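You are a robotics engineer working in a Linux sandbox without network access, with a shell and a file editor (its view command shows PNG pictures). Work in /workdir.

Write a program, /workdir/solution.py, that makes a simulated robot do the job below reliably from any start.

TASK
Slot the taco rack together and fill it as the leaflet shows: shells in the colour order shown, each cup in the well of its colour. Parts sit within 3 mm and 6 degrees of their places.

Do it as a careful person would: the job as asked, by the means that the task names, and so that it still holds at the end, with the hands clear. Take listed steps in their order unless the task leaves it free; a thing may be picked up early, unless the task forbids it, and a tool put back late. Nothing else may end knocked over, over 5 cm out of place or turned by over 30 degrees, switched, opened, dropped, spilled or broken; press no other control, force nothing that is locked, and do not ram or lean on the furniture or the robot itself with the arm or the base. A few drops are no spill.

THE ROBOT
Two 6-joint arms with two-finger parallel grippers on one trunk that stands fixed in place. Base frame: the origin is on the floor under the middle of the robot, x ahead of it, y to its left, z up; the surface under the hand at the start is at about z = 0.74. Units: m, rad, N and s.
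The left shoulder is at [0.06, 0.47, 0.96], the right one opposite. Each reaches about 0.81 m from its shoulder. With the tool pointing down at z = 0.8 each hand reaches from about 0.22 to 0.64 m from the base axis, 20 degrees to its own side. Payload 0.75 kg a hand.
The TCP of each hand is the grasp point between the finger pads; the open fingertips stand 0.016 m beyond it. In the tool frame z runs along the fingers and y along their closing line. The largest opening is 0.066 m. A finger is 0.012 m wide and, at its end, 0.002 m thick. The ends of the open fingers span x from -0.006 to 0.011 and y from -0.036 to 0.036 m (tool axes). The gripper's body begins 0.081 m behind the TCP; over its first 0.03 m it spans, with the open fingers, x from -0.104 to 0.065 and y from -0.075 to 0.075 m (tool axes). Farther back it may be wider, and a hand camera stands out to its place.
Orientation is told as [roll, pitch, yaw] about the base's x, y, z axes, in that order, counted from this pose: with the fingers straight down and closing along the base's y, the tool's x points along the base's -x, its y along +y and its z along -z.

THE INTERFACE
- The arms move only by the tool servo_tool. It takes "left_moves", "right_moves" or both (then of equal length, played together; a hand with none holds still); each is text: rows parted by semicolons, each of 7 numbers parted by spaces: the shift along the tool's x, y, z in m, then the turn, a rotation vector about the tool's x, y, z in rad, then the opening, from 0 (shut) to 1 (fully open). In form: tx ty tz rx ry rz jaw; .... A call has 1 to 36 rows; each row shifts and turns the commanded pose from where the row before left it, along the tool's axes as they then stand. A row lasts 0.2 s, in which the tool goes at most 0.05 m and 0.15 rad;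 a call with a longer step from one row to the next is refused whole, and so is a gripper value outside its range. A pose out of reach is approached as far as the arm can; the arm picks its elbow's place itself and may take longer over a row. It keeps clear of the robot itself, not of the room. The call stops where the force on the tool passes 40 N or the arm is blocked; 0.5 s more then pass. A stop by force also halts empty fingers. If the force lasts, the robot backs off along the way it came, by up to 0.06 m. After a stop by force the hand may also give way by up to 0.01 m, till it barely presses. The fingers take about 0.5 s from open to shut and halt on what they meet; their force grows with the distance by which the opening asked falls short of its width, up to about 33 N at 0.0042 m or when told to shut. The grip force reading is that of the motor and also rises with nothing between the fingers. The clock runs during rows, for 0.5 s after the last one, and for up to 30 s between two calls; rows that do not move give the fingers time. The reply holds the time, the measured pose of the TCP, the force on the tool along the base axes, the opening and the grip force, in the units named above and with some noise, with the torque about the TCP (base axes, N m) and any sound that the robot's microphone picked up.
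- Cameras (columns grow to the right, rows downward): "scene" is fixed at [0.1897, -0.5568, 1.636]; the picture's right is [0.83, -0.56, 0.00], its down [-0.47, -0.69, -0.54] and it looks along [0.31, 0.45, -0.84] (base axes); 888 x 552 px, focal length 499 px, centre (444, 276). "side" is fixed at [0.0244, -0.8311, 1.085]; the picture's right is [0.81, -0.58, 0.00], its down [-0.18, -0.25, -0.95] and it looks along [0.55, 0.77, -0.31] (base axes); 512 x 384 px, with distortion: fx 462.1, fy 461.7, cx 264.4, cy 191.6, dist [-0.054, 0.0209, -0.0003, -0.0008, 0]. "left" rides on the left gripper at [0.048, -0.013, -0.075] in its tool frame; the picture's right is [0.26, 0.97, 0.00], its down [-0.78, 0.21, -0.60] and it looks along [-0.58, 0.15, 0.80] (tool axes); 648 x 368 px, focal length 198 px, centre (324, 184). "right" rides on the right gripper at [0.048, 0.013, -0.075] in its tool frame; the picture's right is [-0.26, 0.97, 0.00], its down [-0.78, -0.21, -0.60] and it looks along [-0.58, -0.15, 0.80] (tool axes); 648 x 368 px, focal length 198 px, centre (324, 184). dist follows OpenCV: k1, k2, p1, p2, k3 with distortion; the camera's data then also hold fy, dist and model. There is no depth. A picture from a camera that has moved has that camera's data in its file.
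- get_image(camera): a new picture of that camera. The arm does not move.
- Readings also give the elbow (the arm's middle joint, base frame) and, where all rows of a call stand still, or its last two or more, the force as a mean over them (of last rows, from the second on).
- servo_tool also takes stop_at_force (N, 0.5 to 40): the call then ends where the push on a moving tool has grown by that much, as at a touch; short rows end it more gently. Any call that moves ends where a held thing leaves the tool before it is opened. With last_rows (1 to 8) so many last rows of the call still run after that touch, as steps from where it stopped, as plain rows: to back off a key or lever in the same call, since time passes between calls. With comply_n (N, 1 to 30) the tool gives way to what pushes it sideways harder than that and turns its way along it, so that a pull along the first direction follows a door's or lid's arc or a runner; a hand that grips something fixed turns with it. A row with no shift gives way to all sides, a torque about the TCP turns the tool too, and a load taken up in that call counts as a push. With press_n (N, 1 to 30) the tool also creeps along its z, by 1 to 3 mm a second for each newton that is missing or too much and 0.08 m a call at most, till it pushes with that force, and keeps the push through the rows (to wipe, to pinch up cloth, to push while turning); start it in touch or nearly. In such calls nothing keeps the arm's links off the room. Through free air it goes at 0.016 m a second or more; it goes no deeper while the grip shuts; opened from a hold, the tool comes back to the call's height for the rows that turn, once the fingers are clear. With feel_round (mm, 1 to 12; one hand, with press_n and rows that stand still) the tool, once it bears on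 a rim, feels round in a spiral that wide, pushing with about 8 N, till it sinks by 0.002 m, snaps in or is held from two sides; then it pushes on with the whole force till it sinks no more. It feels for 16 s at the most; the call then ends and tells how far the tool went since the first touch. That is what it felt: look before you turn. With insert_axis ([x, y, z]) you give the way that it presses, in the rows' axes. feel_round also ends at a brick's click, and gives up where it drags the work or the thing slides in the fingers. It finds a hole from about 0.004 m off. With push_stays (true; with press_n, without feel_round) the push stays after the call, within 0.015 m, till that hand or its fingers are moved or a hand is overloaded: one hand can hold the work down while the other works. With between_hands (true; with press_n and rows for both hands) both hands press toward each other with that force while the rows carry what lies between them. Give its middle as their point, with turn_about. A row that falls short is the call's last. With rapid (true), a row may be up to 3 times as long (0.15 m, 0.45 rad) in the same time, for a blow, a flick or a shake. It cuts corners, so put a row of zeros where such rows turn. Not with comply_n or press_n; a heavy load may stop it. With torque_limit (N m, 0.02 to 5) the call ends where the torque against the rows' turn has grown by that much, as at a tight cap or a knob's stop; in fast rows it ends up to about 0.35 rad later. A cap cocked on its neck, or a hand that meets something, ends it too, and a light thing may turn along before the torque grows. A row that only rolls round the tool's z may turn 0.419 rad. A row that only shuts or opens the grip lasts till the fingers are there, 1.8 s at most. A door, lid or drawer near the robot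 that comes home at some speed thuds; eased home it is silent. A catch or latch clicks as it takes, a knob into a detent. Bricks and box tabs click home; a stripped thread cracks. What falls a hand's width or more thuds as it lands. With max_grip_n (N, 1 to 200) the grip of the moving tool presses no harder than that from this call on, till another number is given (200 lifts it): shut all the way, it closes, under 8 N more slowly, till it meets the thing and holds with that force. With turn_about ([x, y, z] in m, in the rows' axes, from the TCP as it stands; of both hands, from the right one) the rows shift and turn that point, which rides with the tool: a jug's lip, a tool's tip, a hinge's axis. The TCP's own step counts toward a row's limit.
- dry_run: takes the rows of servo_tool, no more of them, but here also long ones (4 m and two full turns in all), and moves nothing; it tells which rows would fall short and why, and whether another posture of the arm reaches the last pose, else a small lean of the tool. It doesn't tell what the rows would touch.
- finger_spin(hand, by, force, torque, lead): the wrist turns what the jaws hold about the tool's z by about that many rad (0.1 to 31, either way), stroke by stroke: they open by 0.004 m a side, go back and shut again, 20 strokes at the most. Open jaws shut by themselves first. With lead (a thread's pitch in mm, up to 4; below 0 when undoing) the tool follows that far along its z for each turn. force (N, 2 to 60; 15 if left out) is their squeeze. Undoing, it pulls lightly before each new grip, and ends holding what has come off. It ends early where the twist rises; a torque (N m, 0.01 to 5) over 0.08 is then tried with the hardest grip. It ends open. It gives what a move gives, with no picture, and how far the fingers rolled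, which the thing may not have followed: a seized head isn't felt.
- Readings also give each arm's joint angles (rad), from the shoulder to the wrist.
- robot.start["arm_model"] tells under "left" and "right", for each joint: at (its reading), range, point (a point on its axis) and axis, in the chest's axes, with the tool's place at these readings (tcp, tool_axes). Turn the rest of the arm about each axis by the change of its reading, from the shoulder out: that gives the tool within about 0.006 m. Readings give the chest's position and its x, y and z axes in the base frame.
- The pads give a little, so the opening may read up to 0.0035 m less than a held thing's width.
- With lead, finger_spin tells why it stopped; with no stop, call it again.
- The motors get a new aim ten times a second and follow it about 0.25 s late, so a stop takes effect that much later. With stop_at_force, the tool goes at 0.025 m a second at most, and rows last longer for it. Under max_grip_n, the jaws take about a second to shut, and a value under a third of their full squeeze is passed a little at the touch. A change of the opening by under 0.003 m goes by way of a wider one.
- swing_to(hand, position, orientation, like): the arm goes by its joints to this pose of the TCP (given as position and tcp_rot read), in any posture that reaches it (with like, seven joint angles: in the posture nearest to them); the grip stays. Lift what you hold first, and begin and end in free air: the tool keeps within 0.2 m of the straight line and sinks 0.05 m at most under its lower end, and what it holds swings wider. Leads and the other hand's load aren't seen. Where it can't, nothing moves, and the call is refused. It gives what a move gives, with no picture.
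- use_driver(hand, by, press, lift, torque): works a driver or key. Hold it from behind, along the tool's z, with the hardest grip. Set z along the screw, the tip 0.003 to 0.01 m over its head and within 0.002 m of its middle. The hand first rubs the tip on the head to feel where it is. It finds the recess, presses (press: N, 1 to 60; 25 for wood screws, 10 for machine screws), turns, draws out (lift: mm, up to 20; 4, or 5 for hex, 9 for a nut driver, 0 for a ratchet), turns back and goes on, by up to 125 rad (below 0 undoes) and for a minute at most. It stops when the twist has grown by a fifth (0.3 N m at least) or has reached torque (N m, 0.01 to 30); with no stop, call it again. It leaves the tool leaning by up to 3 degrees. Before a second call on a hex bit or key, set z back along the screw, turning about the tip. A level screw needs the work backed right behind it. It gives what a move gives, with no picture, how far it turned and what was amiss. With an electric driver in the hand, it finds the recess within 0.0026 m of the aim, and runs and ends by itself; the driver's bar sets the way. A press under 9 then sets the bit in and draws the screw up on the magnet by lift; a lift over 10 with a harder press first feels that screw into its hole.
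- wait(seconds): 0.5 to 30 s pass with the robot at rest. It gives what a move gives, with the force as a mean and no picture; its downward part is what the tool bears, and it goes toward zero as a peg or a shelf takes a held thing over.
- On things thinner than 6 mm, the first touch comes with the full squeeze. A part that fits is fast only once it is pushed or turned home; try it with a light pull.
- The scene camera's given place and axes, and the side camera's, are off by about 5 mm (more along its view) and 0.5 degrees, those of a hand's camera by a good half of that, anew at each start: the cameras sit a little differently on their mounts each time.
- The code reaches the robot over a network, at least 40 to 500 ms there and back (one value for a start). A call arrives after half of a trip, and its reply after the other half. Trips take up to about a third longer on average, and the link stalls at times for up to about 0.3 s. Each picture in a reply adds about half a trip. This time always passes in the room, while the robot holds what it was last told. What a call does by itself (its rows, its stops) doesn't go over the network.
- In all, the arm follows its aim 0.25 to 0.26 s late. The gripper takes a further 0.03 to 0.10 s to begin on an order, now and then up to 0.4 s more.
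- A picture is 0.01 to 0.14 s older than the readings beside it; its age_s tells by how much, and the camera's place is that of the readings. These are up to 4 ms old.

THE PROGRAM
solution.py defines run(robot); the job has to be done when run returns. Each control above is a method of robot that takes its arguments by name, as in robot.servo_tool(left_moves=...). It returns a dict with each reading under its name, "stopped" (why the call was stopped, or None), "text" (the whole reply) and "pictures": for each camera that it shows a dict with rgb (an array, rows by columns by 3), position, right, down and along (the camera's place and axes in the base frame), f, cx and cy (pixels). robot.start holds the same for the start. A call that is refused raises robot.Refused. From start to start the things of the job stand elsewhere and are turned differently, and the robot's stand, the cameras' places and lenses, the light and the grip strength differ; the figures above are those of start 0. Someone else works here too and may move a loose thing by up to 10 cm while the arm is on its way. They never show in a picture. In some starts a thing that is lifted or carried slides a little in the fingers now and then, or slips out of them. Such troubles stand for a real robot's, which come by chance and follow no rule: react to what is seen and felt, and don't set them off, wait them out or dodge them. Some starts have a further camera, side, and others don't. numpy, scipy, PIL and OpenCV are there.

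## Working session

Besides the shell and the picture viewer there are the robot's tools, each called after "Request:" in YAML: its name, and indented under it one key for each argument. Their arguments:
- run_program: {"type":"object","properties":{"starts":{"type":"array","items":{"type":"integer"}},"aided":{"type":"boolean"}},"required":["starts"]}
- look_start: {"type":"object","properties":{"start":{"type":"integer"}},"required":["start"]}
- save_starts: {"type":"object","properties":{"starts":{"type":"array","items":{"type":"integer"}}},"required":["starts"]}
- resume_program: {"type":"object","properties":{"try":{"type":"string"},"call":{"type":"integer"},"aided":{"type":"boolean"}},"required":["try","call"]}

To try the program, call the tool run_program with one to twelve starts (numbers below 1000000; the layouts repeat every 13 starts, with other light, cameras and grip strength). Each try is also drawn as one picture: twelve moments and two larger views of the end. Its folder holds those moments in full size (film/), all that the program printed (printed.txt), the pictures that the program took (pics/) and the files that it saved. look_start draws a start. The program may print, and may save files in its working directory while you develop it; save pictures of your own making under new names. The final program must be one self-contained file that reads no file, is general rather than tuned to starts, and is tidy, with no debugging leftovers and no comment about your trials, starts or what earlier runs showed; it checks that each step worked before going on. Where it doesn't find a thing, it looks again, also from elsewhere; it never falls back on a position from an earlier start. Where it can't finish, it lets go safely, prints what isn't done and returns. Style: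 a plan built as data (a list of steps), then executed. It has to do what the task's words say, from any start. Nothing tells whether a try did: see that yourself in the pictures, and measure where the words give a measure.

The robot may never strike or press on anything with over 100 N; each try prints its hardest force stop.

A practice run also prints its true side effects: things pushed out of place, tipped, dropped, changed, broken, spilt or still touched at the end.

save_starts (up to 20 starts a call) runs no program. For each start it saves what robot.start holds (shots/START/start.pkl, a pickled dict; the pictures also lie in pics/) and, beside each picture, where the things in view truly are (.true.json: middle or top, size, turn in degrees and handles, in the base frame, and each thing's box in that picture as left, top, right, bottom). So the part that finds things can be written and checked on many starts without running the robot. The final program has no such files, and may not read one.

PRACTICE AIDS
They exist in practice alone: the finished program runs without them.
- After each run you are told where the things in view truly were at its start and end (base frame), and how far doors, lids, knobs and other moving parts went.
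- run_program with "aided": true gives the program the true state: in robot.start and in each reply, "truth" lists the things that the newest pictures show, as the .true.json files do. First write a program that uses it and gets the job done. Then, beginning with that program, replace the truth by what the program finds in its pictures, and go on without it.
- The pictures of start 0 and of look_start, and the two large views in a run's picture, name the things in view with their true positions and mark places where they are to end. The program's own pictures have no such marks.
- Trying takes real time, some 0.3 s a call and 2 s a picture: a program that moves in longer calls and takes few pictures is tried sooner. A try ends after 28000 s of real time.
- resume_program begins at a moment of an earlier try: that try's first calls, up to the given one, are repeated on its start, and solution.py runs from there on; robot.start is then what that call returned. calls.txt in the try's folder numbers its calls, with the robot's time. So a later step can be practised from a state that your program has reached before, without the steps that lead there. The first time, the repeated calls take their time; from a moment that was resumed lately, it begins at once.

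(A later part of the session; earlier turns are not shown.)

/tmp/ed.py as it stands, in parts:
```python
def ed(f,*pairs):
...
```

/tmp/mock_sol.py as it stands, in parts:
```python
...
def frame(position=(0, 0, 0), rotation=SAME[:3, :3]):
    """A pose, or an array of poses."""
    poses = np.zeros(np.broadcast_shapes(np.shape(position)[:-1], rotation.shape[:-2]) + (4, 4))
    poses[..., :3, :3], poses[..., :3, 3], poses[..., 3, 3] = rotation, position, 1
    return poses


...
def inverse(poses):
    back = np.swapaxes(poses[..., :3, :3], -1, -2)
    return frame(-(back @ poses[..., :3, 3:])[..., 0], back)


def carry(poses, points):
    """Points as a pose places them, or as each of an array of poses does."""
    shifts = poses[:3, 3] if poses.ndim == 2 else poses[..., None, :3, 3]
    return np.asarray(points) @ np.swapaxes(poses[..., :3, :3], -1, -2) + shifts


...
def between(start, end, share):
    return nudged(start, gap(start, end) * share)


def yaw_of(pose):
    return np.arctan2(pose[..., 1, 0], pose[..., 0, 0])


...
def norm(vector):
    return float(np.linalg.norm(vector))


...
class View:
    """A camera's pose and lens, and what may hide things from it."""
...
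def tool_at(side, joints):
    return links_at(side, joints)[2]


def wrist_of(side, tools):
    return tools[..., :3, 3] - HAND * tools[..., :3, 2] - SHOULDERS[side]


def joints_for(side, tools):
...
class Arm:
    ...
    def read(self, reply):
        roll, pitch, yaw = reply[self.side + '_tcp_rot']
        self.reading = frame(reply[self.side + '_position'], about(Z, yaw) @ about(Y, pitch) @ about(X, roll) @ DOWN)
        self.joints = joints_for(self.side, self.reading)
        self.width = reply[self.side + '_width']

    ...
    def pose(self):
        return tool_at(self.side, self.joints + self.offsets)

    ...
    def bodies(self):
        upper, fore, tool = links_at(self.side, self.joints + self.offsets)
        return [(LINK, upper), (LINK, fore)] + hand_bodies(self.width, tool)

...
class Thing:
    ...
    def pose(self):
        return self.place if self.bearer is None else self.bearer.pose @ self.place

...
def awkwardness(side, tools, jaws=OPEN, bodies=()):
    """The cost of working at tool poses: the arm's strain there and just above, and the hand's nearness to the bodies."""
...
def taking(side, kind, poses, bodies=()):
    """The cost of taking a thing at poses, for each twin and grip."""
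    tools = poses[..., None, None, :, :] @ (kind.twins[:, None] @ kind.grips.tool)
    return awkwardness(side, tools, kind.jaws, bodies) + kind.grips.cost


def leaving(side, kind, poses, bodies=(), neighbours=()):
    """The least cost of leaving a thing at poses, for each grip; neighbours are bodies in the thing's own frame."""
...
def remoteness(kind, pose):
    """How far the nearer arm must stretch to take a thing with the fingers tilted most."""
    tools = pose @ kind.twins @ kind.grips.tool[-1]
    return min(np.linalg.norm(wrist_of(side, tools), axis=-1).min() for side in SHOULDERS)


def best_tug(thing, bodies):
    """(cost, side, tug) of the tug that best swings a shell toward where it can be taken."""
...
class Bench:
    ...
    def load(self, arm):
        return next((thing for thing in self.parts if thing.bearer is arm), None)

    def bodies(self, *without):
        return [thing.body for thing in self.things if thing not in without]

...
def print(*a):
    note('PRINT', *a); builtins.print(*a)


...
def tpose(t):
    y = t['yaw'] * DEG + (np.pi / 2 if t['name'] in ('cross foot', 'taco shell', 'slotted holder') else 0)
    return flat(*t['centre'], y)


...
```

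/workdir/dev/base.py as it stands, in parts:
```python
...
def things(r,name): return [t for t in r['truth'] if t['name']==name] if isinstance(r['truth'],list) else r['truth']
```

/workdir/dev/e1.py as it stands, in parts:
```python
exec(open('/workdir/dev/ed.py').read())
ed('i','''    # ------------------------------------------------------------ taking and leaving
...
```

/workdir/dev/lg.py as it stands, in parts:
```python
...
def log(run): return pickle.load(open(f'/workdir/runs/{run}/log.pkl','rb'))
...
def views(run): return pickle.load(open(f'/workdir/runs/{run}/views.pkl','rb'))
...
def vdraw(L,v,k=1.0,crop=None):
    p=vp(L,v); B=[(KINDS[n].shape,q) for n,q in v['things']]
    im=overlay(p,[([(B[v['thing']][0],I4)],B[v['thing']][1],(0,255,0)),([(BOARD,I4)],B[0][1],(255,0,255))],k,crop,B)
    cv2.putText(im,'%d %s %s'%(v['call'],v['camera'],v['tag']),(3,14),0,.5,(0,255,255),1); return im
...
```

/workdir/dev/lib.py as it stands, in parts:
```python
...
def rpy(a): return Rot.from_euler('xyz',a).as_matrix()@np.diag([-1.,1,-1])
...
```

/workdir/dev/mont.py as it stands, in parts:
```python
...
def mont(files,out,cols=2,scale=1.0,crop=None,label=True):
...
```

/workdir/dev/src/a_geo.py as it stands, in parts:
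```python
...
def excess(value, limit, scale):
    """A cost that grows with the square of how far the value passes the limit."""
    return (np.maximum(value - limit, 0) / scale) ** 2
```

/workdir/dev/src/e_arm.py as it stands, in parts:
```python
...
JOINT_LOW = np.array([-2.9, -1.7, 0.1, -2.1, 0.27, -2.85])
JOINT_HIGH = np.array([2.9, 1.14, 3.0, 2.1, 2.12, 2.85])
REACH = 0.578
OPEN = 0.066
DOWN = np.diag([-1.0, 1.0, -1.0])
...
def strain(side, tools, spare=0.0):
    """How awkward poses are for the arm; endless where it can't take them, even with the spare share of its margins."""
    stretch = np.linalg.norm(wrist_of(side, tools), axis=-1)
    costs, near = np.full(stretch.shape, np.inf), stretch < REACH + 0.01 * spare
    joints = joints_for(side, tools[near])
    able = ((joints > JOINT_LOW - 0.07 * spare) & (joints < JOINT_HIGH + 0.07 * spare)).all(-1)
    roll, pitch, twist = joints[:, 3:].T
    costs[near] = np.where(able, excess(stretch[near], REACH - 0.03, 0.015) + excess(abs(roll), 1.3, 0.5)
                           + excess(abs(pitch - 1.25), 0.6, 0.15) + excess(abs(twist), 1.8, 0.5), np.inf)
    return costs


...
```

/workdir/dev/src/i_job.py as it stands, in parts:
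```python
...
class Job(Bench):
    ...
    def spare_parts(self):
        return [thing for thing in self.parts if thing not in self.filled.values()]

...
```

```bash
cd /workdir/dev && cat > ck.py <<'E'
exec(open('/workdir/dev/tp.py').read().split("if __name__")[0])
class R0:
    blank = dict(rgb=np.zeros((4, 4, 3), np.uint8), f=1, cx=1, cy=1, position=Z, right=X, down=Y, along=Z)
    start={'pictures': {c: None for c in ('scene', 'left', 'right')}}
for c in R0.start['pictures']: R0.start['pictures'][c]=R0.blank
for s in SHOULDERS: R0.start.update({s + '_position': X, s + '_tcp_rot': X, s + '_width': 0})
def job_at(run,call=None):
    C=pickle.load(open(f'/workdir/runs/{run}/checks.pkl','rb')); call=max(c for c in C if call is None or c<=call); d=pickle.loads(C[call]); job=Job(R0)
    ref = lambda b: None if b is None else job.arms[b] if isinstance(b, str) else job.things[b]
    for s, a in job.arms.items():
        vars(a).update(d['arms'][s]); a.lens = View(SAME, *d['lens'][s])
    for t, (p, b, l) in zip(job.things, d['things']): t.place, t.bearer, t.lost = p, ref(b), l
    job.hauls, job.scene_pose, job.filled = d['hauls'], d['scene_pose'], {k: ref(t) for k, t in d['filled'].items()}
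    print('ck',call,d['step']); return job
E
cat > /tmp/a.py <<'E'
exec(open('/workdir/dev/ck.py').read())
np.set_printoptions(precision=1)
for run,call,si in(('025_start134',536,9),('025_start137',413,8)):
    j=job_at(run,call); seat=SEATS[si]; th=[t for t in j.spare_parts() if t.kind is seat.kind][0]; end=j.board.pose@seat.place
    print(j.board.pose[:3,3]*100,yaw_of(j.board.pose)/DEG,'cup',th.pose[:3,3]*100)
    rack=[(o.kind.shape,inverse(seat.place)@o.place) for o in SEATS[:si]]
    for side in SHOULDERS:
        print(side,'take',taking(side,th.kind,th.pose,FURNITURE+j.bodies(th)).min(0),'leave',leaving(side,th.kind,end,FURNITURE+j.bodies(th)),'ideal',leaving(side,th.kind,end,neighbours=rack),'free',leaving(side,th.kind,end))
        for t in j.things:
            if t is not th:
                c=leaving(side,th.kind,end,[t.body])
                if c.min()>leaving(side,th.kind,end).min()+.3: print('   ',t.kind.name,c)
E
export OMP_NUM_THREADS=1 OPENBLAS_NUM_THREADS=1; python /tmp/a.py; grep -n -B8 "fingers met" ../runs/025_start131/notes.txt | head -40 | cut -c1-200;  grep -n -B7 "fingers met" ../runs/025_start138/notes.txt | head -24 | cut -c1-200
```

```text
ck 536 set in the green cup
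[39.2  4.3 73.9] 14.890628983320086 cup [49.  40.4 74. ]
left take [0.2 0.  0.2 0.7 2.3] leave [inf inf inf inf inf] ideal [inf inf inf 6.6 inf] free [inf inf 1.7 0.  0. ]
    purple shell [inf inf inf 2.9 0.5]
right take [inf inf inf inf inf] leave [inf inf inf inf inf] ideal [inf inf inf inf inf] free [inf inf inf inf 3.2]
    cross foot [inf inf inf inf 6.7]
    notched rail [inf inf inf inf inf]
    yellow shell [inf inf inf inf inf]
    purple shell [inf inf inf inf inf]
ck 413 set in the red cup
[38.4 -1.3 74. ] -13.597738137151527 cup [ 33.4 -22.5  74. ]
left take [inf inf inf inf inf] leave [inf inf inf inf inf] ideal [inf inf inf inf inf] free [inf inf inf 1.3 0.2]
    cross foot [inf inf inf 2.5 0.7]
    notched rail [inf inf inf 1.6 0.7]
    purple shell [inf inf inf 7.3 4.1]
right take [0.2 0.  0.2 1.3 3.4] leave [inf inf inf inf inf] ideal [inf inf inf 8.7 inf] free [inf inf inf 0.1 0. ]
    notched rail [inf inf inf 0.4 2.9]
    purple shell [inf inf inf 5.8 2.7]
48-[67 227s]   settle r 2 [-0.8  0.8 -0.3][-0.1 -0.2  0. ] bias [-0.1  2.1  3.9][ 0.2 -0.4  0.1]
49-[69 230s]   shut 54.60 [-1.5 -0.2 -1.8][-0.6 -0.   0.6]
50-[71 232s]   meas red cup 1 sup 0.53 d [ 8.2 -0.6 -1.9][ 1.  -7.6  0.2]  T[ 7  0 -5] y-0 t1 B T[-3  5  0] y1 t0
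51-[71 232s] put down red cup [ 31.5 -29.5]
52-[73 240s] let go
53-[80 254s]   fit r board merit 0.84 sup 0.92 360 [-2.4  0.6 -3.3][-0.4  0.2 -0.3] T[-4  3 -3] y0 t0
54-[82 257s]   fit r board merit 0.80 sup 0.89 435 [-0.2  0.3 -3.2][-0.3  0.1 -0. ] T[-4  3 -3] y0 t0
55-[85 264s]   settle r 3 [-0.4 -1.2 -0.8][-0.1  0.2  0.3] bias [1.5 1.6 5.5][ 0.3 -0.4  0.1]
56:[87 267s] PRINT bring the board within reach: the fingers met something on the way to the board
57-[89 272s] RECOVERED
58-[89 272s] haul (32.4, array([33.5, -5.5]), -110, 'right', (0.038, np.float64(1.0)), 14, [])
59-[91 279s]   fit r board merit 0.84 sup 0.92 364 [ 0.2 -0.2 -3.1][-0.4  0.2 -0. ] T[-4  3 -3] y0 t0
60-[93 282s]   fit r board merit 0.80 sup 0.89 433 [-0.3  0.1 -3.7][-0.3  0.2  0.1] T[-4  2 -4] y0 t0
61-[95 287s]   settle r 2 [-0.8 -0.2 -0.6][-0.   0.1 -0. ] bias [0.5 1.4 3.7][ 0.2 -0.2 -0.1]
62:[97 290s] PRINT bring the board within reach: the fingers met something on the way to the board
--
68-[104 312s]   settle r 1 [-0.3  0.2  1.5][ 0.2 -0.2 -0.2] bias [0.5 1.4 3.7][ 0.2 -0.2 -0.1]
69-[106 316s]   shut 32.00 [-1.2  1.6  1.3][ 0.2 -0.1 -0.2]
70-[108 318s]   meas purple shell 1 sup 0.83 d [-2.3 -1.3  0.1][0.2 2.1 0.1]  T[ 5 -3 -4] y-0 t2 B T[-4  1 -4] y0 t0
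71-[108 318s] put down purple shell [ 36.5 -37. ]
72-[110 327s] let go
73-[116 338s]   fit r board merit 0.83 sup 0.91 353 [ 0.3 -0.4 -3.2][-0.4  0.2 -0.1] T[-4  2 -3] y0 t0
74-[118 341s]   fit r board merit 0.79 sup 0.87 425 [ 0.1  0.6 -3.5][-0.3  0.2  0. ] T[-4  2 -4] y0 t0
75-[120 346s]   settle r 2 [1.2 0.1 1.3][ 0.1 -0.4 -0. ] bias [2.8 1.1 5.4][ 0.2 -0.6  0. ]
76:[122 349s] PRINT bring the board within reach: the fingers met something on the way to the board
77-[124 354s] RECOVERED
78-[124 354s] haul (32.0, array([33.5, -5.5]), -110, 'right', (0.038, np.float64(1.0)), 14, [])
79-[126 362s]   fit r board merit 0.84 sup 0.92 361 [ 0.2 -0.5 -3.1][-0.4  0.2 -0.1] T[-4  2 -3] y0 t0
80-[128 365s]   fit r board merit 0.81 sup 0.91 443 [-0.9 -0.3 -3.9][-0.2  0.4  0.1] T[-4  1 -4] y0 t0
81-[129 368s]   settle r 1 [-0.2 -0.2  2.1][ 0.2 -0.3 -0. ] bias [2.8 1.1 5.4][ 0.2 -0.6  0. ]
82:[131 371s] PRINT bring the board within reach: the fingers met something on the way to the board
83-[133 376s] RECOVERED
84-[133 376s] haul (32.0, array([33.5, -5.5]), -110, 'right', (0.038, np.float64(1.0)), 14, [])
85-[135 384s]   fit r board merit 0.83 sup 0.91 353 [ 0.9  0.3 -3.2][-0.4  0.2  0. ] T[-4  2 -3] y0 t0
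86-[137 387s]   fit r board merit 0.81 sup 0.90 430 [-0.2  0.3 -3.3][-0.3  0.1  0. ] T[-4  2 -3] y0 t0
87-[140 395s]   settle r 3 [ 1.1 -0.1 -0.6][ 0.1 -0.4 -0.1] bias [2.7 1.4 5.3][ 0.3 -0.6 -0.2]
88:[142 398s] PRINT bring the board within reach: the fingers met something on the way to the board
89-[144 402s] RECOVERED
90-[144 402s] haul (32.0, array([33.5, -5.5]), -110, 'right', (0.038, np.float64(1.0)), 14, [])
91-[146 411s]   fit r board merit 0.84 sup 0.92 364 [ 0.3 -0.  -3. ][-0.4  0.2 -0. ] T[-4  2 -3] y0 t0
57-[71 234s]   shut 54.50 [-1.1 -0.4  0.2][ 0.3  0.3 -0. ]
58-[73 236s]   meas green cup 1 sup 0.43 d [-1.5 -0.  -2.2][0.1 2.9 0. ]  T[ 0  9 -1] y0 t0 B T[-1 -4  0] y-0 t0
59-[73 236s] put down green cup [ 26.5 -24.5]
60-[75 242s] let go
61-[83 257s]   fit r board merit 0.70 sup 0.66 205 [-3.5 -6.2 -1.7][-0.1  0.2 -0.1] T[ 6 -6 -2] y-1 t0
62-[85 260s]   fit r board merit 0.64 sup 0.56 179 [-0.6  0.3 -3.3][-0.3  0.2  0.3] T[ 5 -7 -3] y-0 t0
63-[86 263s]   settle r 1 [-0.8 -0.1 -0. ][ 0.1 -0.1 -0.1] bias [0.4 0.7 1.7][ 0.  -0.1 -0.1]
64:[88 266s] PRINT bring the board within reach: the fingers met something on the way to the board
65-[90 270s] RECOVERED
66-[90 270s] haul (39.3, array([36., -3.]), -108, 'right', (0.04, np.float64(1.0)), 14, [])
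67-[92 277s]   fit r board merit 0.73 sup 0.72 219 [ 0.6 -0.2 -1.7][-0.1  0.2 -0.3] T[ 5 -6 -2] y-1 t0
68-[94 280s]   fit r board merit 0.60 sup 0.49 159 [-0.1  1.  -0. ][ 0.  -0.1  0.2] T[ 4 -6  0] y-0 t0
69-[95 282s]   settle r 1 [-0.2 -0.4 -1.3][0.1 0.2 0.1] bias [0.4 0.7 1.7][ 0.  -0.1 -0.1]
70:[97 285s] PRINT bring the board within reach: the fingers met something on the way to the board
71-[99 289s] RECOVERED
72-[99 289s] haul (39.3, array([36., -3.]), -108, 'right', (0.04, np.float64(1.0)), 14, [])
73-[101 297s]   fit r board merit 0.72 sup 0.69 210 [ 0.5 -1.3 -1.6][-0.1  0.2 -0.3] T[ 6 -6 -2] y-1 t0
74-[103 300s]   fit r board merit 0.64 sup 0.55 175 [-0.9  0.3 -3.5][-0.3  0.2  0.4] T[ 5 -7 -4] y-0 t0
75-[105 304s]   settle r 2 [ 0.5 -0.8 -0.6][-0.1 -0.2 -0. ] bias [2.1 0.8 3.7][ 0.  -0.5  0. ]
76:[107 307s] PRINT bring the board within reach: the fingers met something on the way to the board
77-[109 311s] RECOVERED
78-[109 311s] haul (39.3, array([36., -3.]), -108, 'right', (0.04, np.float64(1.0)), 14, [])
79-[111 319s]   fit r board merit 0.73 sup 0.71 218 [ 0.6 -0.1 -1.7][-0.1  0.2 -0.2] T[ 5 -6 -2] y-0 t0
80-[113 321s]   fit r board merit 0.60 sup 0.50 158 [-0.8  0.4 -2.8][-0.2  0.1  0.4] T[ 5 -7 -3] y-0 t0
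```

```bash
cd /workdir/dev && cat > /tmp/a.py <<'E'
exec(open('/workdir/dev/lg.py').read())
np.set_printoptions(precision=1)
ims=[]
for run,cs in(('025_start131',range(82,89)),('025_start138',range(85,90))):
    L=log(run); V=views(run); C=pickle.load(open(f'/workdir/runs/{run}/checks.pkl','rb')); d=pickle.loads(C[max(C)]); off=d['arms']['right']['offsets']
    v=[v for v in V if v['call']==cs[0]][-1]; B=v['things'][0][1]; ims+=[vdraw(L,v,1.5)]
    t=[t for t in L[cs[0]][2]['truth'] if t['name']=='taco board'][0]; TB=tpose(t)
    for c in cs:
        n,k,r=L[c]
        if n!='servo_tool': continue
        T=frame(r['right_position'],rpy(r['right_tcp_rot'])); q=joints_for('right',T); P=tool_at('right',q+off)
        print(c,len(k['right_moves'].split(';')),'tip est',carry(inverse(B),carry(P,TIP))*1e3,'tip true',carry(inverse(TB),carry(P,TIP))*1e3,'axis',(inverse(B)@P)[:3,2]*10,'y',(inverse(B)@P)[:3,1]*10,'F',r['right_force'],r['right_width'], 'stretch',norm(wrist_of('right',P)))
    print({k:v for k,v in t.items()})
mont(ims,'/workdir/dev/v/a.png',2)
E
export OMP_NUM_THREADS=1 OPENBLAS_NUM_THREADS=1; python /tmp/a.py
```

```text
83 7 tip est [128.4 -70.2  36.4] tip true [124.4 -66.9  34. ] axis [  0.   -0.1 -10. ] y [ -0.  -10.    0.1] F [-4.7, -2.6, 1.0] 0.0386 stretch 0.5533042418720646
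84 7 tip est [128.1 -63.   42.5] tip true [124.  -59.7  40.1] axis [ -0.    0.1 -10. ] y [  0.  -10.   -0.1] F [1.9, 0.0, 0.6] 0.0386 stretch 0.556453446829742
85 7 tip est [129.9 -66.5  39.2] tip true [125.9 -63.2  36.8] axis [  0.  -0. -10.] y [  0. -10.   0.] F [-2.1, -1.5, 1.6] 0.0386 stretch 0.5551864899479529
86 6 tip est [128.3 -65.1  16.5] tip true [124.4 -61.8  14.1] axis [ -0.   0. -10.] y [  0. -10.  -0.] F [-3.4, -2.5, 9.3] 0.0378 stretch 0.5547009284650767
87 3 tip est [127.5 -66.1  41.9] tip true [123.5 -62.8  39.5] axis [ -0.   0. -10.] y [ -0. -10.  -0.] F [1.7, 0.1, -2.5] 0.0386 stretch 0.5556772125087998
88 2 tip est [126.8 -65.   44. ] tip true [122.7 -61.7  41.6] axis [ -0.1   0.1 -10. ] y [ -0.  -10.   -0.1] F [1.4, 1.3, -2.7] 0.0464 stretch 0.5555064206943163
{'name': 'taco board', 'centre': [0.622, -0.109, 0.749], 'size': [0.34, 0.146, 0.018], 'yaw': -90.0, 'tilt': 0, 'foot_top_z': [0.74, 0.758]}
86 7 tip est [161.6 -35.8  40. ] tip true [166.6 -43.3  37.5] axis [ -0.   0. -10.] y [-10.   0.   0.] F [1.6, 1.1, 0.9] 0.0395 stretch 0.51205354141308
87 6 tip est [160.6 -35.7  17.1] tip true [165.6 -43.2  14.6] axis [ -0.1   0.  -10. ] y [-10.   -0.1   0.1] F [-7.8, -4.6, 15.3] 0.039 stretch 0.5112953184925559
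88 3 tip est [161.4 -36.4  39.4] tip true [166.4 -43.8  36.9] axis [ -0.   -0.1 -10. ] y [-10.   0.   0.] F [0.0, -0.4, -2.2] 0.0395 stretch 0.5134349059453756
89 2 tip est [161.3 -36.   40.2] tip true [166.2 -43.4  37.7] axis [ -0.   -0.1 -10. ] y [-10.   0.   0.] F [0.9, 0.6, -2.6] 0.0475 stretch 0.5137251144567027
{'name': 'taco board', 'centre': [0.583, -0.089, 0.749], 'size': [0.34, 0.146, 0.018], 'yaw': -98.0, 'tilt': 0, 'foot_top_z': [0.74, 0.758]}
```

View /workdir/dev/v/a.png

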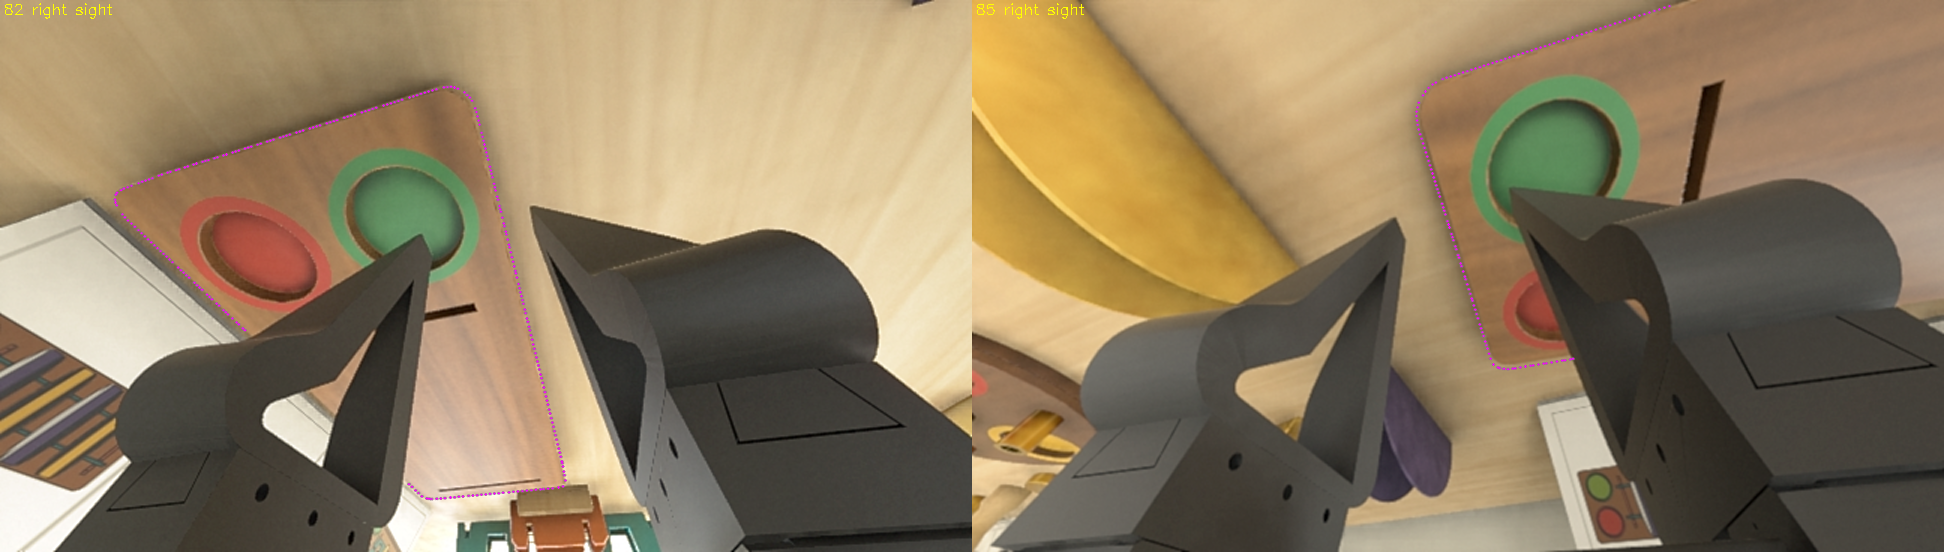

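```bash
cd /workdir/dev && cat > /tmp/a.py <<'E'
exec(open('/workdir/dev/lg.py').read())
np.set_printoptions(precision=1)
import os
for run in sorted(os.listdir('/workdir/runs')):
    if not run.startswith(('024','025')): continue
    L=log(run); V=views(run); C=pickle.load(open(f'/workdir/runs/{run}/checks.pkl','rb')); d=pickle.loads(C[max(C)])
    for c,(n,k,r) in enumerate(L):
        if n!='servo_tool': continue
        side=list(k)[0].split('_')[0]; off=d['arms'][side]['offsets']
        vs=[v for v in V if v['call']<c and v['tag']=='sight']
        if not vs or vs[-1]['thing']!=0 or c-vs[-1]['call']>7: continue
        B=vs[-1]['things'][0][1]
        T=frame(r[side+'_position'],rpy(r[side+'_tcp_rot'])); q=joints_for(side,T); P=tool_at(side,q+off); tip=carry(inverse(B),carry(P,TIP))*1e3
        if tip[2]<22 and c<140: print(run,c,side,len(k[side+'_moves'].split(';')),'tip',tip,'tilt %.0f'%(np.arccos(-P[2,2])/DEG),'Bz %.1f'%((B[2,3]-TABLE)*1e3),'F',r[side+'_force'],r[side+'_width'])
E
export OMP_NUM_THREADS=1 OPENBLAS_NUM_THREADS=1; python /tmp/a.py | awk '{n[$1]++; if (n[$1]<=3) print}'
```

```text
024_start1 84 right 6 tip [127.3 -65.4  13.1] tilt 0 Bz -2.1 F [-2.3, -1.7, 8.9] 0.0374
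024_start1 85 right 2 tip [126.4 -65.2  13.3] tilt 0 Bz -2.1 F [-2.7, -2.2, 11.3] 0.0148
024_start1 86 right 16 tip [ 106.5 -173.4   13.2] tilt 1 Bz -2.1 F [7.0, 2.5, -1.8] 0.0144
024_start7 46 left 6 tip [132.6  63.6  15.3] tilt 33 Bz 0.8 F [-3.2, 2.8, 3.5] 0.0378
024_start7 47 left 2 tip [132.8  62.4  15.7] tilt 33 Bz 0.8 F [-3.2, 2.7, 4.0] 0.0143
024_start7 48 left 4 tip [121.3  73.6  16.6] tilt 33 Bz 0.8 F [6.6, -4.2, -2.9] 0.014
024_start9 87 right 6 tip [160.6 -34.3  14. ] tilt 15 Bz -1.0 F [-0.4, 0.2, 3.0] 0.0398
024_start9 88 right 2 tip [159. -34.  14.] tilt 15 Bz -1.0 F [-3.9, -1.9, 6.4] 0.018
024_start9 89 right 8 tip [134.9 -71.1  14.1] tilt 15 Bz -1.0 F [7.9, 1.1, -1.0] 0.018
025_start130 67 right 6 tip [160.2  34.9  14.1] tilt 15 Bz -1.6 F [-6.1, -3.0, 7.9] 0.0395
025_start130 68 right 2 tip [159.4  36.1  14.2] tilt 15 Bz -1.6 F [-2.4, -1.9, 8.2] 0.0181
025_start130 69 right 8 tip [174.5 -20.5  14.9] tilt 15 Bz -1.6 F [7.2, 3.0, -1.5] 0.0181
025_start131 86 right 6 tip [128.3 -65.1  16.5] tilt 0 Bz -3.2 F [-3.4, -2.5, 9.3] 0.0378
025_start131 96 right 6 tip [128.1 -65.2  16.5] tilt 0 Bz -3.7 F [-4.5, -3.5, 13.8] 0.0367
025_start131 121 right 6 tip [128.3 -63.9  16.6] tilt 0 Bz -3.5 F [-3.5, -1.6, 11.3] 0.0371
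025_start132 90 right 6 tip [128.  -65.2  12.4] tilt 0 Bz -0.9 F [0.9, -0.1, 5.8] 0.0376
025_start132 91 right 2 tip [127.7 -64.9  12.5] tilt 0 Bz -0.9 F [-3.2, -2.0, 7.1] 0.0139
025_start132 92 right 12 tip [  96.9 -152.4   12.7] tilt 0 Bz -0.9 F [7.4, 3.6, -2.0] 0.0141
025_start133 82 right 6 tip [160.6 -35.2  14.1] tilt 15 Bz -1.0 F [-1.3, -1.5, 7.2] 0.0396
025_start133 83 right 2 tip [160.3 -34.7  14. ] tilt 15 Bz -1.0 F [-2.4, -1.2, 9.0] 0.0182
025_start133 84 right 12 tip [ 189.7 -120.2   14.4] tilt 15 Bz -1.0 F [6.2, 2.0, -2.0] 0.0182
025_start134 101 left 6 tip [161.6  31.   16.3] tilt 34 Bz -1.1 F [-4.5, 4.2, 4.4] 0.0396
025_start134 102 left 2 tip [160.3  31.1  16.3] tilt 34 Bz -1.1 F [-6.0, 5.0, 4.0] 0.0184
025_start134 105 left 8 tip [180.5  39.8  16.8] tilt 34 Bz -0.2 F [6.1, -4.5, -1.9] 0.0184
025_start135 66 right 6 tip [128.  -67.4  12.1] tilt 0 Bz -0.1 F [-5.1, -3.4, 9.5] 0.0374
025_start135 67 right 2 tip [127.8 -65.6  12.1] tilt 0 Bz -0.1 F [-4.8, -2.5, 8.4] 0.0139
025_start135 68 right 5 tip [118.6 -86.8  12.2] tilt 0 Bz -0.1 F [5.9, 2.3, -1.3] 0.0141
025_start136 67 right 6 tip [126.5  -1.8  11.4] tilt 15 Bz 0.6 F [-2.4, -2.1, 5.5] 0.0498
025_start136 68 right 2 tip [126.3  -0.6  11.4] tilt 15 Bz 0.6 F [2.1, 0.9, 8.2] 0.0221
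025_start136 71 right 8 tip [ 77.8 -26.9  11.7] tilt 14 Bz 0.6 F [4.9, 1.2, 0.6] 0.0224
025_start137 47 left 6 tip [131.8  64.5  15.3] tilt 33 Bz 0.7 F [-3.2, 4.0, 3.3] 0.038
025_start137 48 left 2 tip [132.2  63.4  15.5] tilt 33 Bz 0.7 F [-6.4, 5.1, 3.2] 0.0142
025_start137 49 left 5 tip [109.   47.6  16. ] tilt 33 Bz 0.7 F [4.6, -2.5, -3.6] 0.0142
025_start138 87 right 6 tip [160.6 -35.7  17.1] tilt 0 Bz -3.3 F [-7.8, -4.6, 15.3] 0.039
025_start138 96 right 6 tip [161.  -35.3  14.8] tilt 0 Bz -0.0 F [-8.9, -3.7, 13.8] 0.039
025_start138 106 right 6 tip [160.4 -32.9  17.5] tilt 0 Bz -3.5 F [-3.7, -2.9, 16.8] 0.0387
025_start139 67 right 6 tip [160.7 -33.7  14.3] tilt 15 Bz -0.8 F [-2.8, -1.8, 7.7] 0.0397
025_start139 68 right 2 tip [158.5 -34.1  14.3] tilt 15 Bz -0.8 F [-3.3, -1.0, 8.0] 0.0182
025_start139 69 right 8 tip [146.2 -74.2  14.6] tilt 16 Bz -0.8 F [7.5, 1.6, -0.5] 0.0186
025_start140 83 right 6 tip [160.8  34.9  14.2] tilt 15 Bz -1.0 F [-3.2, -1.3, 7.4] 0.0394
025_start140 84 right 2 tip [159.1  35.3  14.1] tilt 15 Bz -1.0 F [-2.0, -0.1, 7.9] 0.0181
025_start140 85 right 12 tip [156.8 -54.1  14.9] tilt 16 Bz -1.0 F [6.5, 1.7, 0.0] 0.0181
```

```bash
cd /workdir/dev && cat > /tmp/a.py <<'E'
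exec(open('/workdir/dev/ck.py').read())
np.set_printoptions(precision=1)
j=job_at('025_start133',445)
for t in j.things: print(t.kind.name,t.pose[:3,3]*100,round(yaw_of(t.pose)/DEG))
th=[t for t in j.spare_parts() if t.kind is YELLOW_SHELL][0]; B=FURNITURE+j.bodies(th)
print('take',taking('right',th.kind,th.pose,B).min(0),taking('right',th.kind,th.pose).min(0),remoteness(th.kind,th.pose))
print(best_tug(th,B)[0])
for tug in SHELL_TUGS:
    tools=th.pose@np.array([between(*tug[:2],s) for s in(0,.5,1)]); a=awkwardness('right',tools,OPEN).max(); b=awkwardness('right',tools,OPEN,B).max(); af=th.pose@tug[2]
    if np.isfinite(a): print('%.1f %.1f'%(a,b),'tilt %.0f'%(np.arccos(-tug[0][2,2])/DEG),'yaw %.0f'%(yaw_of(af)/DEG),af[:2,3]*100,'rem %.3f'%remoteness(th.kind,af),taking('right',th.kind,af,B).min(0))
j=job_at('025_start141',39)
for t in j.things: print(t.kind.name,t.pose[:3,3]*100,round(yaw_of(t.pose)/DEG))
B=FURNITURE+j.bodies(j.board)
for side in SHOULDERS:
    for tool,jaws,c in BOARD_PINCHES:
        a=awkwardness(side,(j.board.pose@tool)[None],jaws)[0]; b=awkwardness(side,(j.board.pose@tool)[None],jaws,B)[0]
        if np.isfinite(a): print(side,carry(tool,TIP)*1e3,'tilt %.0f'%(np.arccos(-tool[2,2])/DEG),'%.1f %.1f'%(a,b))
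E
export OMP_NUM_THREADS=1 OPENBLAS_NUM_THREADS=1; python /tmp/a.py
```

```text
ck 445 put everything down and take the hands away
board [38.5 -0.6 74.3] -108
holder [51.6 25.5 74. ] 26
turntable [ 53.5 -57.8  74. ] 0
leaflet [70.9  1.  74. ] 2
cross foot [43.1 13.5 75.3] -18
cross foot [36.2 -8.1 75.5] -19
notched rail [36.7  3.8 76.1] -108
notched rail [42.5  2.  76.1] -107
yellow shell [42.  10.2 77.4] -18
yellow shell [ 77.6 -35.9  74. ] 6
purple shell [ 43. -39.  74.] 158
purple shell [23.9 17.8 74. ] 105
red cup [24.   2.9 74. ] -150
green cup [ 36.4 -26.9  74. ] -45
take [inf inf inf inf inf inf] [inf inf inf inf inf inf] 0.5672096770200912
inf
1.0 1.4 tilt 33 yaw 28 [ 78.2 -37.7] rem 0.583 [inf inf inf inf inf inf]
4.6 7.1 tilt 45 yaw 28 [ 78.2 -37.7] rem 0.583 [inf inf inf inf inf inf]
1.9 2.3 tilt 33 yaw -16 [ 77.8 -34. ] rem 0.593 [inf inf inf inf inf inf]
1.9 4.3 tilt 45 yaw -16 [ 77.8 -34. ] rem 0.593 [inf inf inf inf inf inf]
ck 39 set in the outer cross foot
board [59.2  8.7 74. ] -69
holder [49.2 37.2 74. ] -2
turntable [ 57.1 -46.   74. ] 0
leaflet [74.5 12.5 74. ] 2
cross foot [49.1 31.9 74.6] -2
cross foot [49.2 35.4 74.6] -2
notched rail [49.3 38.9 74.6] -2
notched rail [49.4 42.4 74.6] -2
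yellow shell [ 60.  -27.6  74. ] 55
yellow shell [31.4 -4.  74. ] 167
purple shell [ 62.3 -15.3  74. ] 172
purple shell [ 43.1 -29.4  74. ] 146
red cup [ 50.5 -14.8  74. ] 14
green cup [35.6 10.5 74. ] 0
right [161.3 -33.1  11.7] tilt 33 3.9 inf
```

```bash
cd /workdir/runs && ls 025_start139 025_start139/film | head -40; cat 025_start139/printed.txt | tail -30 | cut -c1-250; grep -A45 "STEP look the rack" 025_start130/notes.txt | cut -c1-190 | grep -v "settle"| head -36
```

```text
025_start139:
calls.txt
checks.pkl
film
film.png
log.pkl
notes.txt
pics
printed.txt
solution.py
views.pkl

025_start139/film:
00_0s.png
01_60s.png
02_121s.png
03_171s.png
04_245s.png
05_358s.png
06_556s.png
07_774s.png
08_963s.png
09_1128s.png
10_1294s.png
11_1480s.png
set in the inner cross foot: the cross foot does not sit well
set in the second rail: the notched rail does not sit well
set in a yellow shell in bay 1: the yellow shell does not sit well
set in the red cup: the left arm stopped: stopped in row 7 (left hand): the held thing left the tool; the commanded pose is now the measured one
The taco rack is built and filled.
[656 1479s] wall 2353 cpu 259
[700 1455s] STEP look the rack over
[705 1479s] watch True range 0.22 [16.9  2.7 13.4]
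[707 1488s] watch True range 0.22 [-14.2   8.9  13.8]
[709 1488s]   meas yellow shell 2 sup 0.83 d [-0.1 -1.4 -0.3][0.4 0.2 0.3] seat [-0.8 -0.1 -0.3][1.4 0.2 0.2] T[ 1 -3 -1] y1 t0 B T[3 0 0] y-0 t0
[709 1488s]   meas yellow shell 2 sup 0.80 d [-0.3 -0.5 -0. ][1.3 0.  0.1] seat [-1.1 -0.7 -0. ][1.3 0.  0.3] T[ 0 -3 -1] y1 t0 B T[3 0 0] y-0 t0
[709 1488s] SITS a yellow shell in bay 1 True
[709 1488s]   meas yellow shell 2 sup 0.77 d [-3.5 -0.2 -0.4][2.3 0.4 2.1] seat [-4.   1.3 -0.5][3.1 0.4 2.7] T[-2 -3 -1] y2 t0 B T[3 0 0] y-0 t0
[709 1488s]   meas yellow shell 2 sup 0.74 d [0.3 0.  0. ][-0.7  0.  -0.4] seat [-3.7  1.3  0. ][-0.7 -0.   2.3] T[-2 -1 -1] y1 t0 B T[3 0 0] y-0 t0
[709 1488s] SITS a yellow shell in bay 3 False
[709 1488s]   meas purple shell 2 sup 0.85 d [-0.1  0.6  0.6][ 0.9 -0.1  0.5] seat [-0.2  0.7  0.6][ 0.7 -0.1  1.2] T[ 0 -1  0] y1 t0 B T[3 0 0] y-0 t0
[709 1488s]   meas purple shell 2 sup 0.85 d [-0.2  0.4  0. ][0.5 0.  0.4] seat [-0.4  1.1  0. ][0.5 0.  1.6] T[ 0 -1 -1] y1 t0 B T[3 0 0] y-0 t0
[709 1488s] SITS a purple shell in bay 2 True
[709 1488s]   meas purple shell 2 sup 0.81 d [ 0.  -0.5 -0.4][0.1 0.5 0.1] seat [-1.7  0.5 -0.4][0.3 0.5 1.3] T[ 2  2 -1] y0 t0 B T[3 0 0] y-0 t0
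[709 1488s]   meas purple shell 2 sup 0.81 d [ 0.1 -0.2  0. ][0.2 0.  0.3] seat [-1.6  0.3  0. ][0.2 0.  1.6] T[ 2  2 -1] y0 t0 B T[3 0 0] y-0 t0
[709 1488s] SITS a purple shell in bay 4 True
[709 1488s]   meas red cup 2 sup 0.88 d [-0.7  0.5 -1.3][ 0.  -0.4 -0. ] seat [ 0.6  0.1 -1.4][-1.4 -0.4  0.4] T[ 0 -2 -3] y-0 t0 B T[3 0 0] y-0 t0
[709 1488s]   meas red cup 2 sup 0.70 d [ 0.   1.5 -0. ][ 2.1 -0.  -0.1] seat [ 0.6  1.6 -0. ][2.1 0.  0.3] T[ 0 -2 -2] y-0 t0 B T[3 0 0] y-0 t0
[709 1488s] SITS the red cup True
[709 1488s]   meas green cup 2 sup 0.78 d [1.  0.8 1. ][ 0.5 -0.1  0. ] seat [-0.8 -2.4  0.9][-2.4 -0.1 -0.3] T[-2  2 -1] y0 t0 B T[3 0 0] y-0 t0
[709 1488s]   meas green cup 2 sup 0.95 d [-1.   0.1  0. ][-0.1  0.   0. ] seat [-1.7 -2.2  0. ][-0.1  0.  -0.2] T[-3  1 -2] y0 t0 B T[3 0 0] y-0 t0
[709 1488s] SITS the green cup True
[713 1515s] watch True range 0.23 [-6.9  7.  20.3]
[715 1522s] watch True range 0.25 [-19.8  -9.9  12.1]
[717 1522s]   meas yellow shell 2 sup 0.84 d [ 1.1 -1.3 -0.3][ 1.5 -0.5  0.8] seat [-2.5  0.  -0.2][ 0.9 -0.5  3.1] T[-3 -1 -2] y2 t0 B T[ 1 -2 -1] y-0 t0
[717 1522s]   meas yellow shell 2 sup 0.82 d [-0.6 -0.3 -0. ][ 0.9 -0.   0.1] seat [-3.  -0.3 -0. ][0.9 0.  3.2] T[-3 -1 -2] y2 t0 B T[ 1 -2 -1] y-0 t0
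[717 1522s] SITS a yellow shell in bay 3 False
[717 1522s] haul None
[717 1522s] haul None
[717 1522s] haul None
[717 1522s] haul None
[717 1522s] haul None
[717 1522s] haul None
[717 1522s] haul None
[717 1522s] haul None
[717 1522s] PRINT look the rack over: no arm could take a yellow shell to its place
[718 1550s] RECOVERED
```

```bash
cd /workdir/dev && cp -r src src_025 && cat ed.py && cat > /tmp/e.py <<'E'
exec(open('/workdir/dev/ed.py').read())
ed('a','''    return (np.maximum(value - limit, 0) / scale) ** 2
''','''    return (np.maximum(value - limit, 0) / scale) ** 2


def crowding(room, least, ample):
    """A cost that sets in below ample room, rises steeply toward the least, and is endless beyond that."""
    share = np.clip((room - least) / (ample - least), 0, 1)
    return np.where(room < least, np.inf, 3 * (1 - share) ** 2 / (share + 0.2))
''')
ed('e','REACH = 0.578\n','JOINT_ROOM = np.array([0.2, 0.2, 0.1, 0.8, 0.33, 1.0])\nREACH = 0.578\n',
('    able = ((joints > JOINT_LOW','    return costs\n'),'''    rooms = np.minimum(joints - JOINT_LOW, JOINT_HIGH - joints)
    costs[near] = crowding(REACH - stretch[near], -0.01 * spare, 0.03) + crowding(rooms, -0.07 * spare, JOINT_ROOM).sum(-1)
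''')
E
python /tmp/e.py; grep -n "def strain" -A12 src/e_arm.py
```

```text
def ed(f,*pairs):
    p='/workdir/dev/'+(f if '/' in f or f.endswith('.py') else 'src/'+{'a':'a_geo','b':'b_shape','c':'c_kit','d':'d_vision','e':'e_arm','f':'f_things','g':'g_plan','h':'h_bench','i':'i_job'}[f]+'.py')
    s=open(p).read()
    for a,b in zip(pairs[::2],pairs[1::2]):
        if isinstance(a,tuple):
            assert s.count(a[0])==1,(f,a[0],s.count(a[0])); i=s.index(a[0]); j=s.index(a[1],i+1) if a[1] else len(s); s=s[:i]+b+s[j:]
        else:
            assert s.count(a)==1,(f,a,s.count(a)); s=s.replace(a,b)
    open(p,'w').write(s)
48:def strain(side, tools, spare=0.0):
49-    """How awkward poses are for the arm; endless where it can't take them, even with the spare share of its margins."""
50-    stretch = np.linalg.norm(wrist_of(side, tools), axis=-1)
51-    costs, near = np.full(stretch.shape, np.inf), stretch < REACH + 0.01 * spare
52-    joints = joints_for(side, tools[near])
53-    rooms = np.minimum(joints - JOINT_LOW, JOINT_HIGH - joints)
54-    costs[near] = crowding(REACH - stretch[near], -0.01 * spare, 0.03) + crowding(rooms, -0.07 * spare, JOINT_ROOM).sum(-1)
55-    return costs
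56-
57-
58-def smooth(side, poses):
59-    """Whether the arm can go through the poses with no joint having to jump."""
60-    return abs(np.diff(joints_for(side, np.array(poses)), axis=0)).max(initial=0) < 0.4
```

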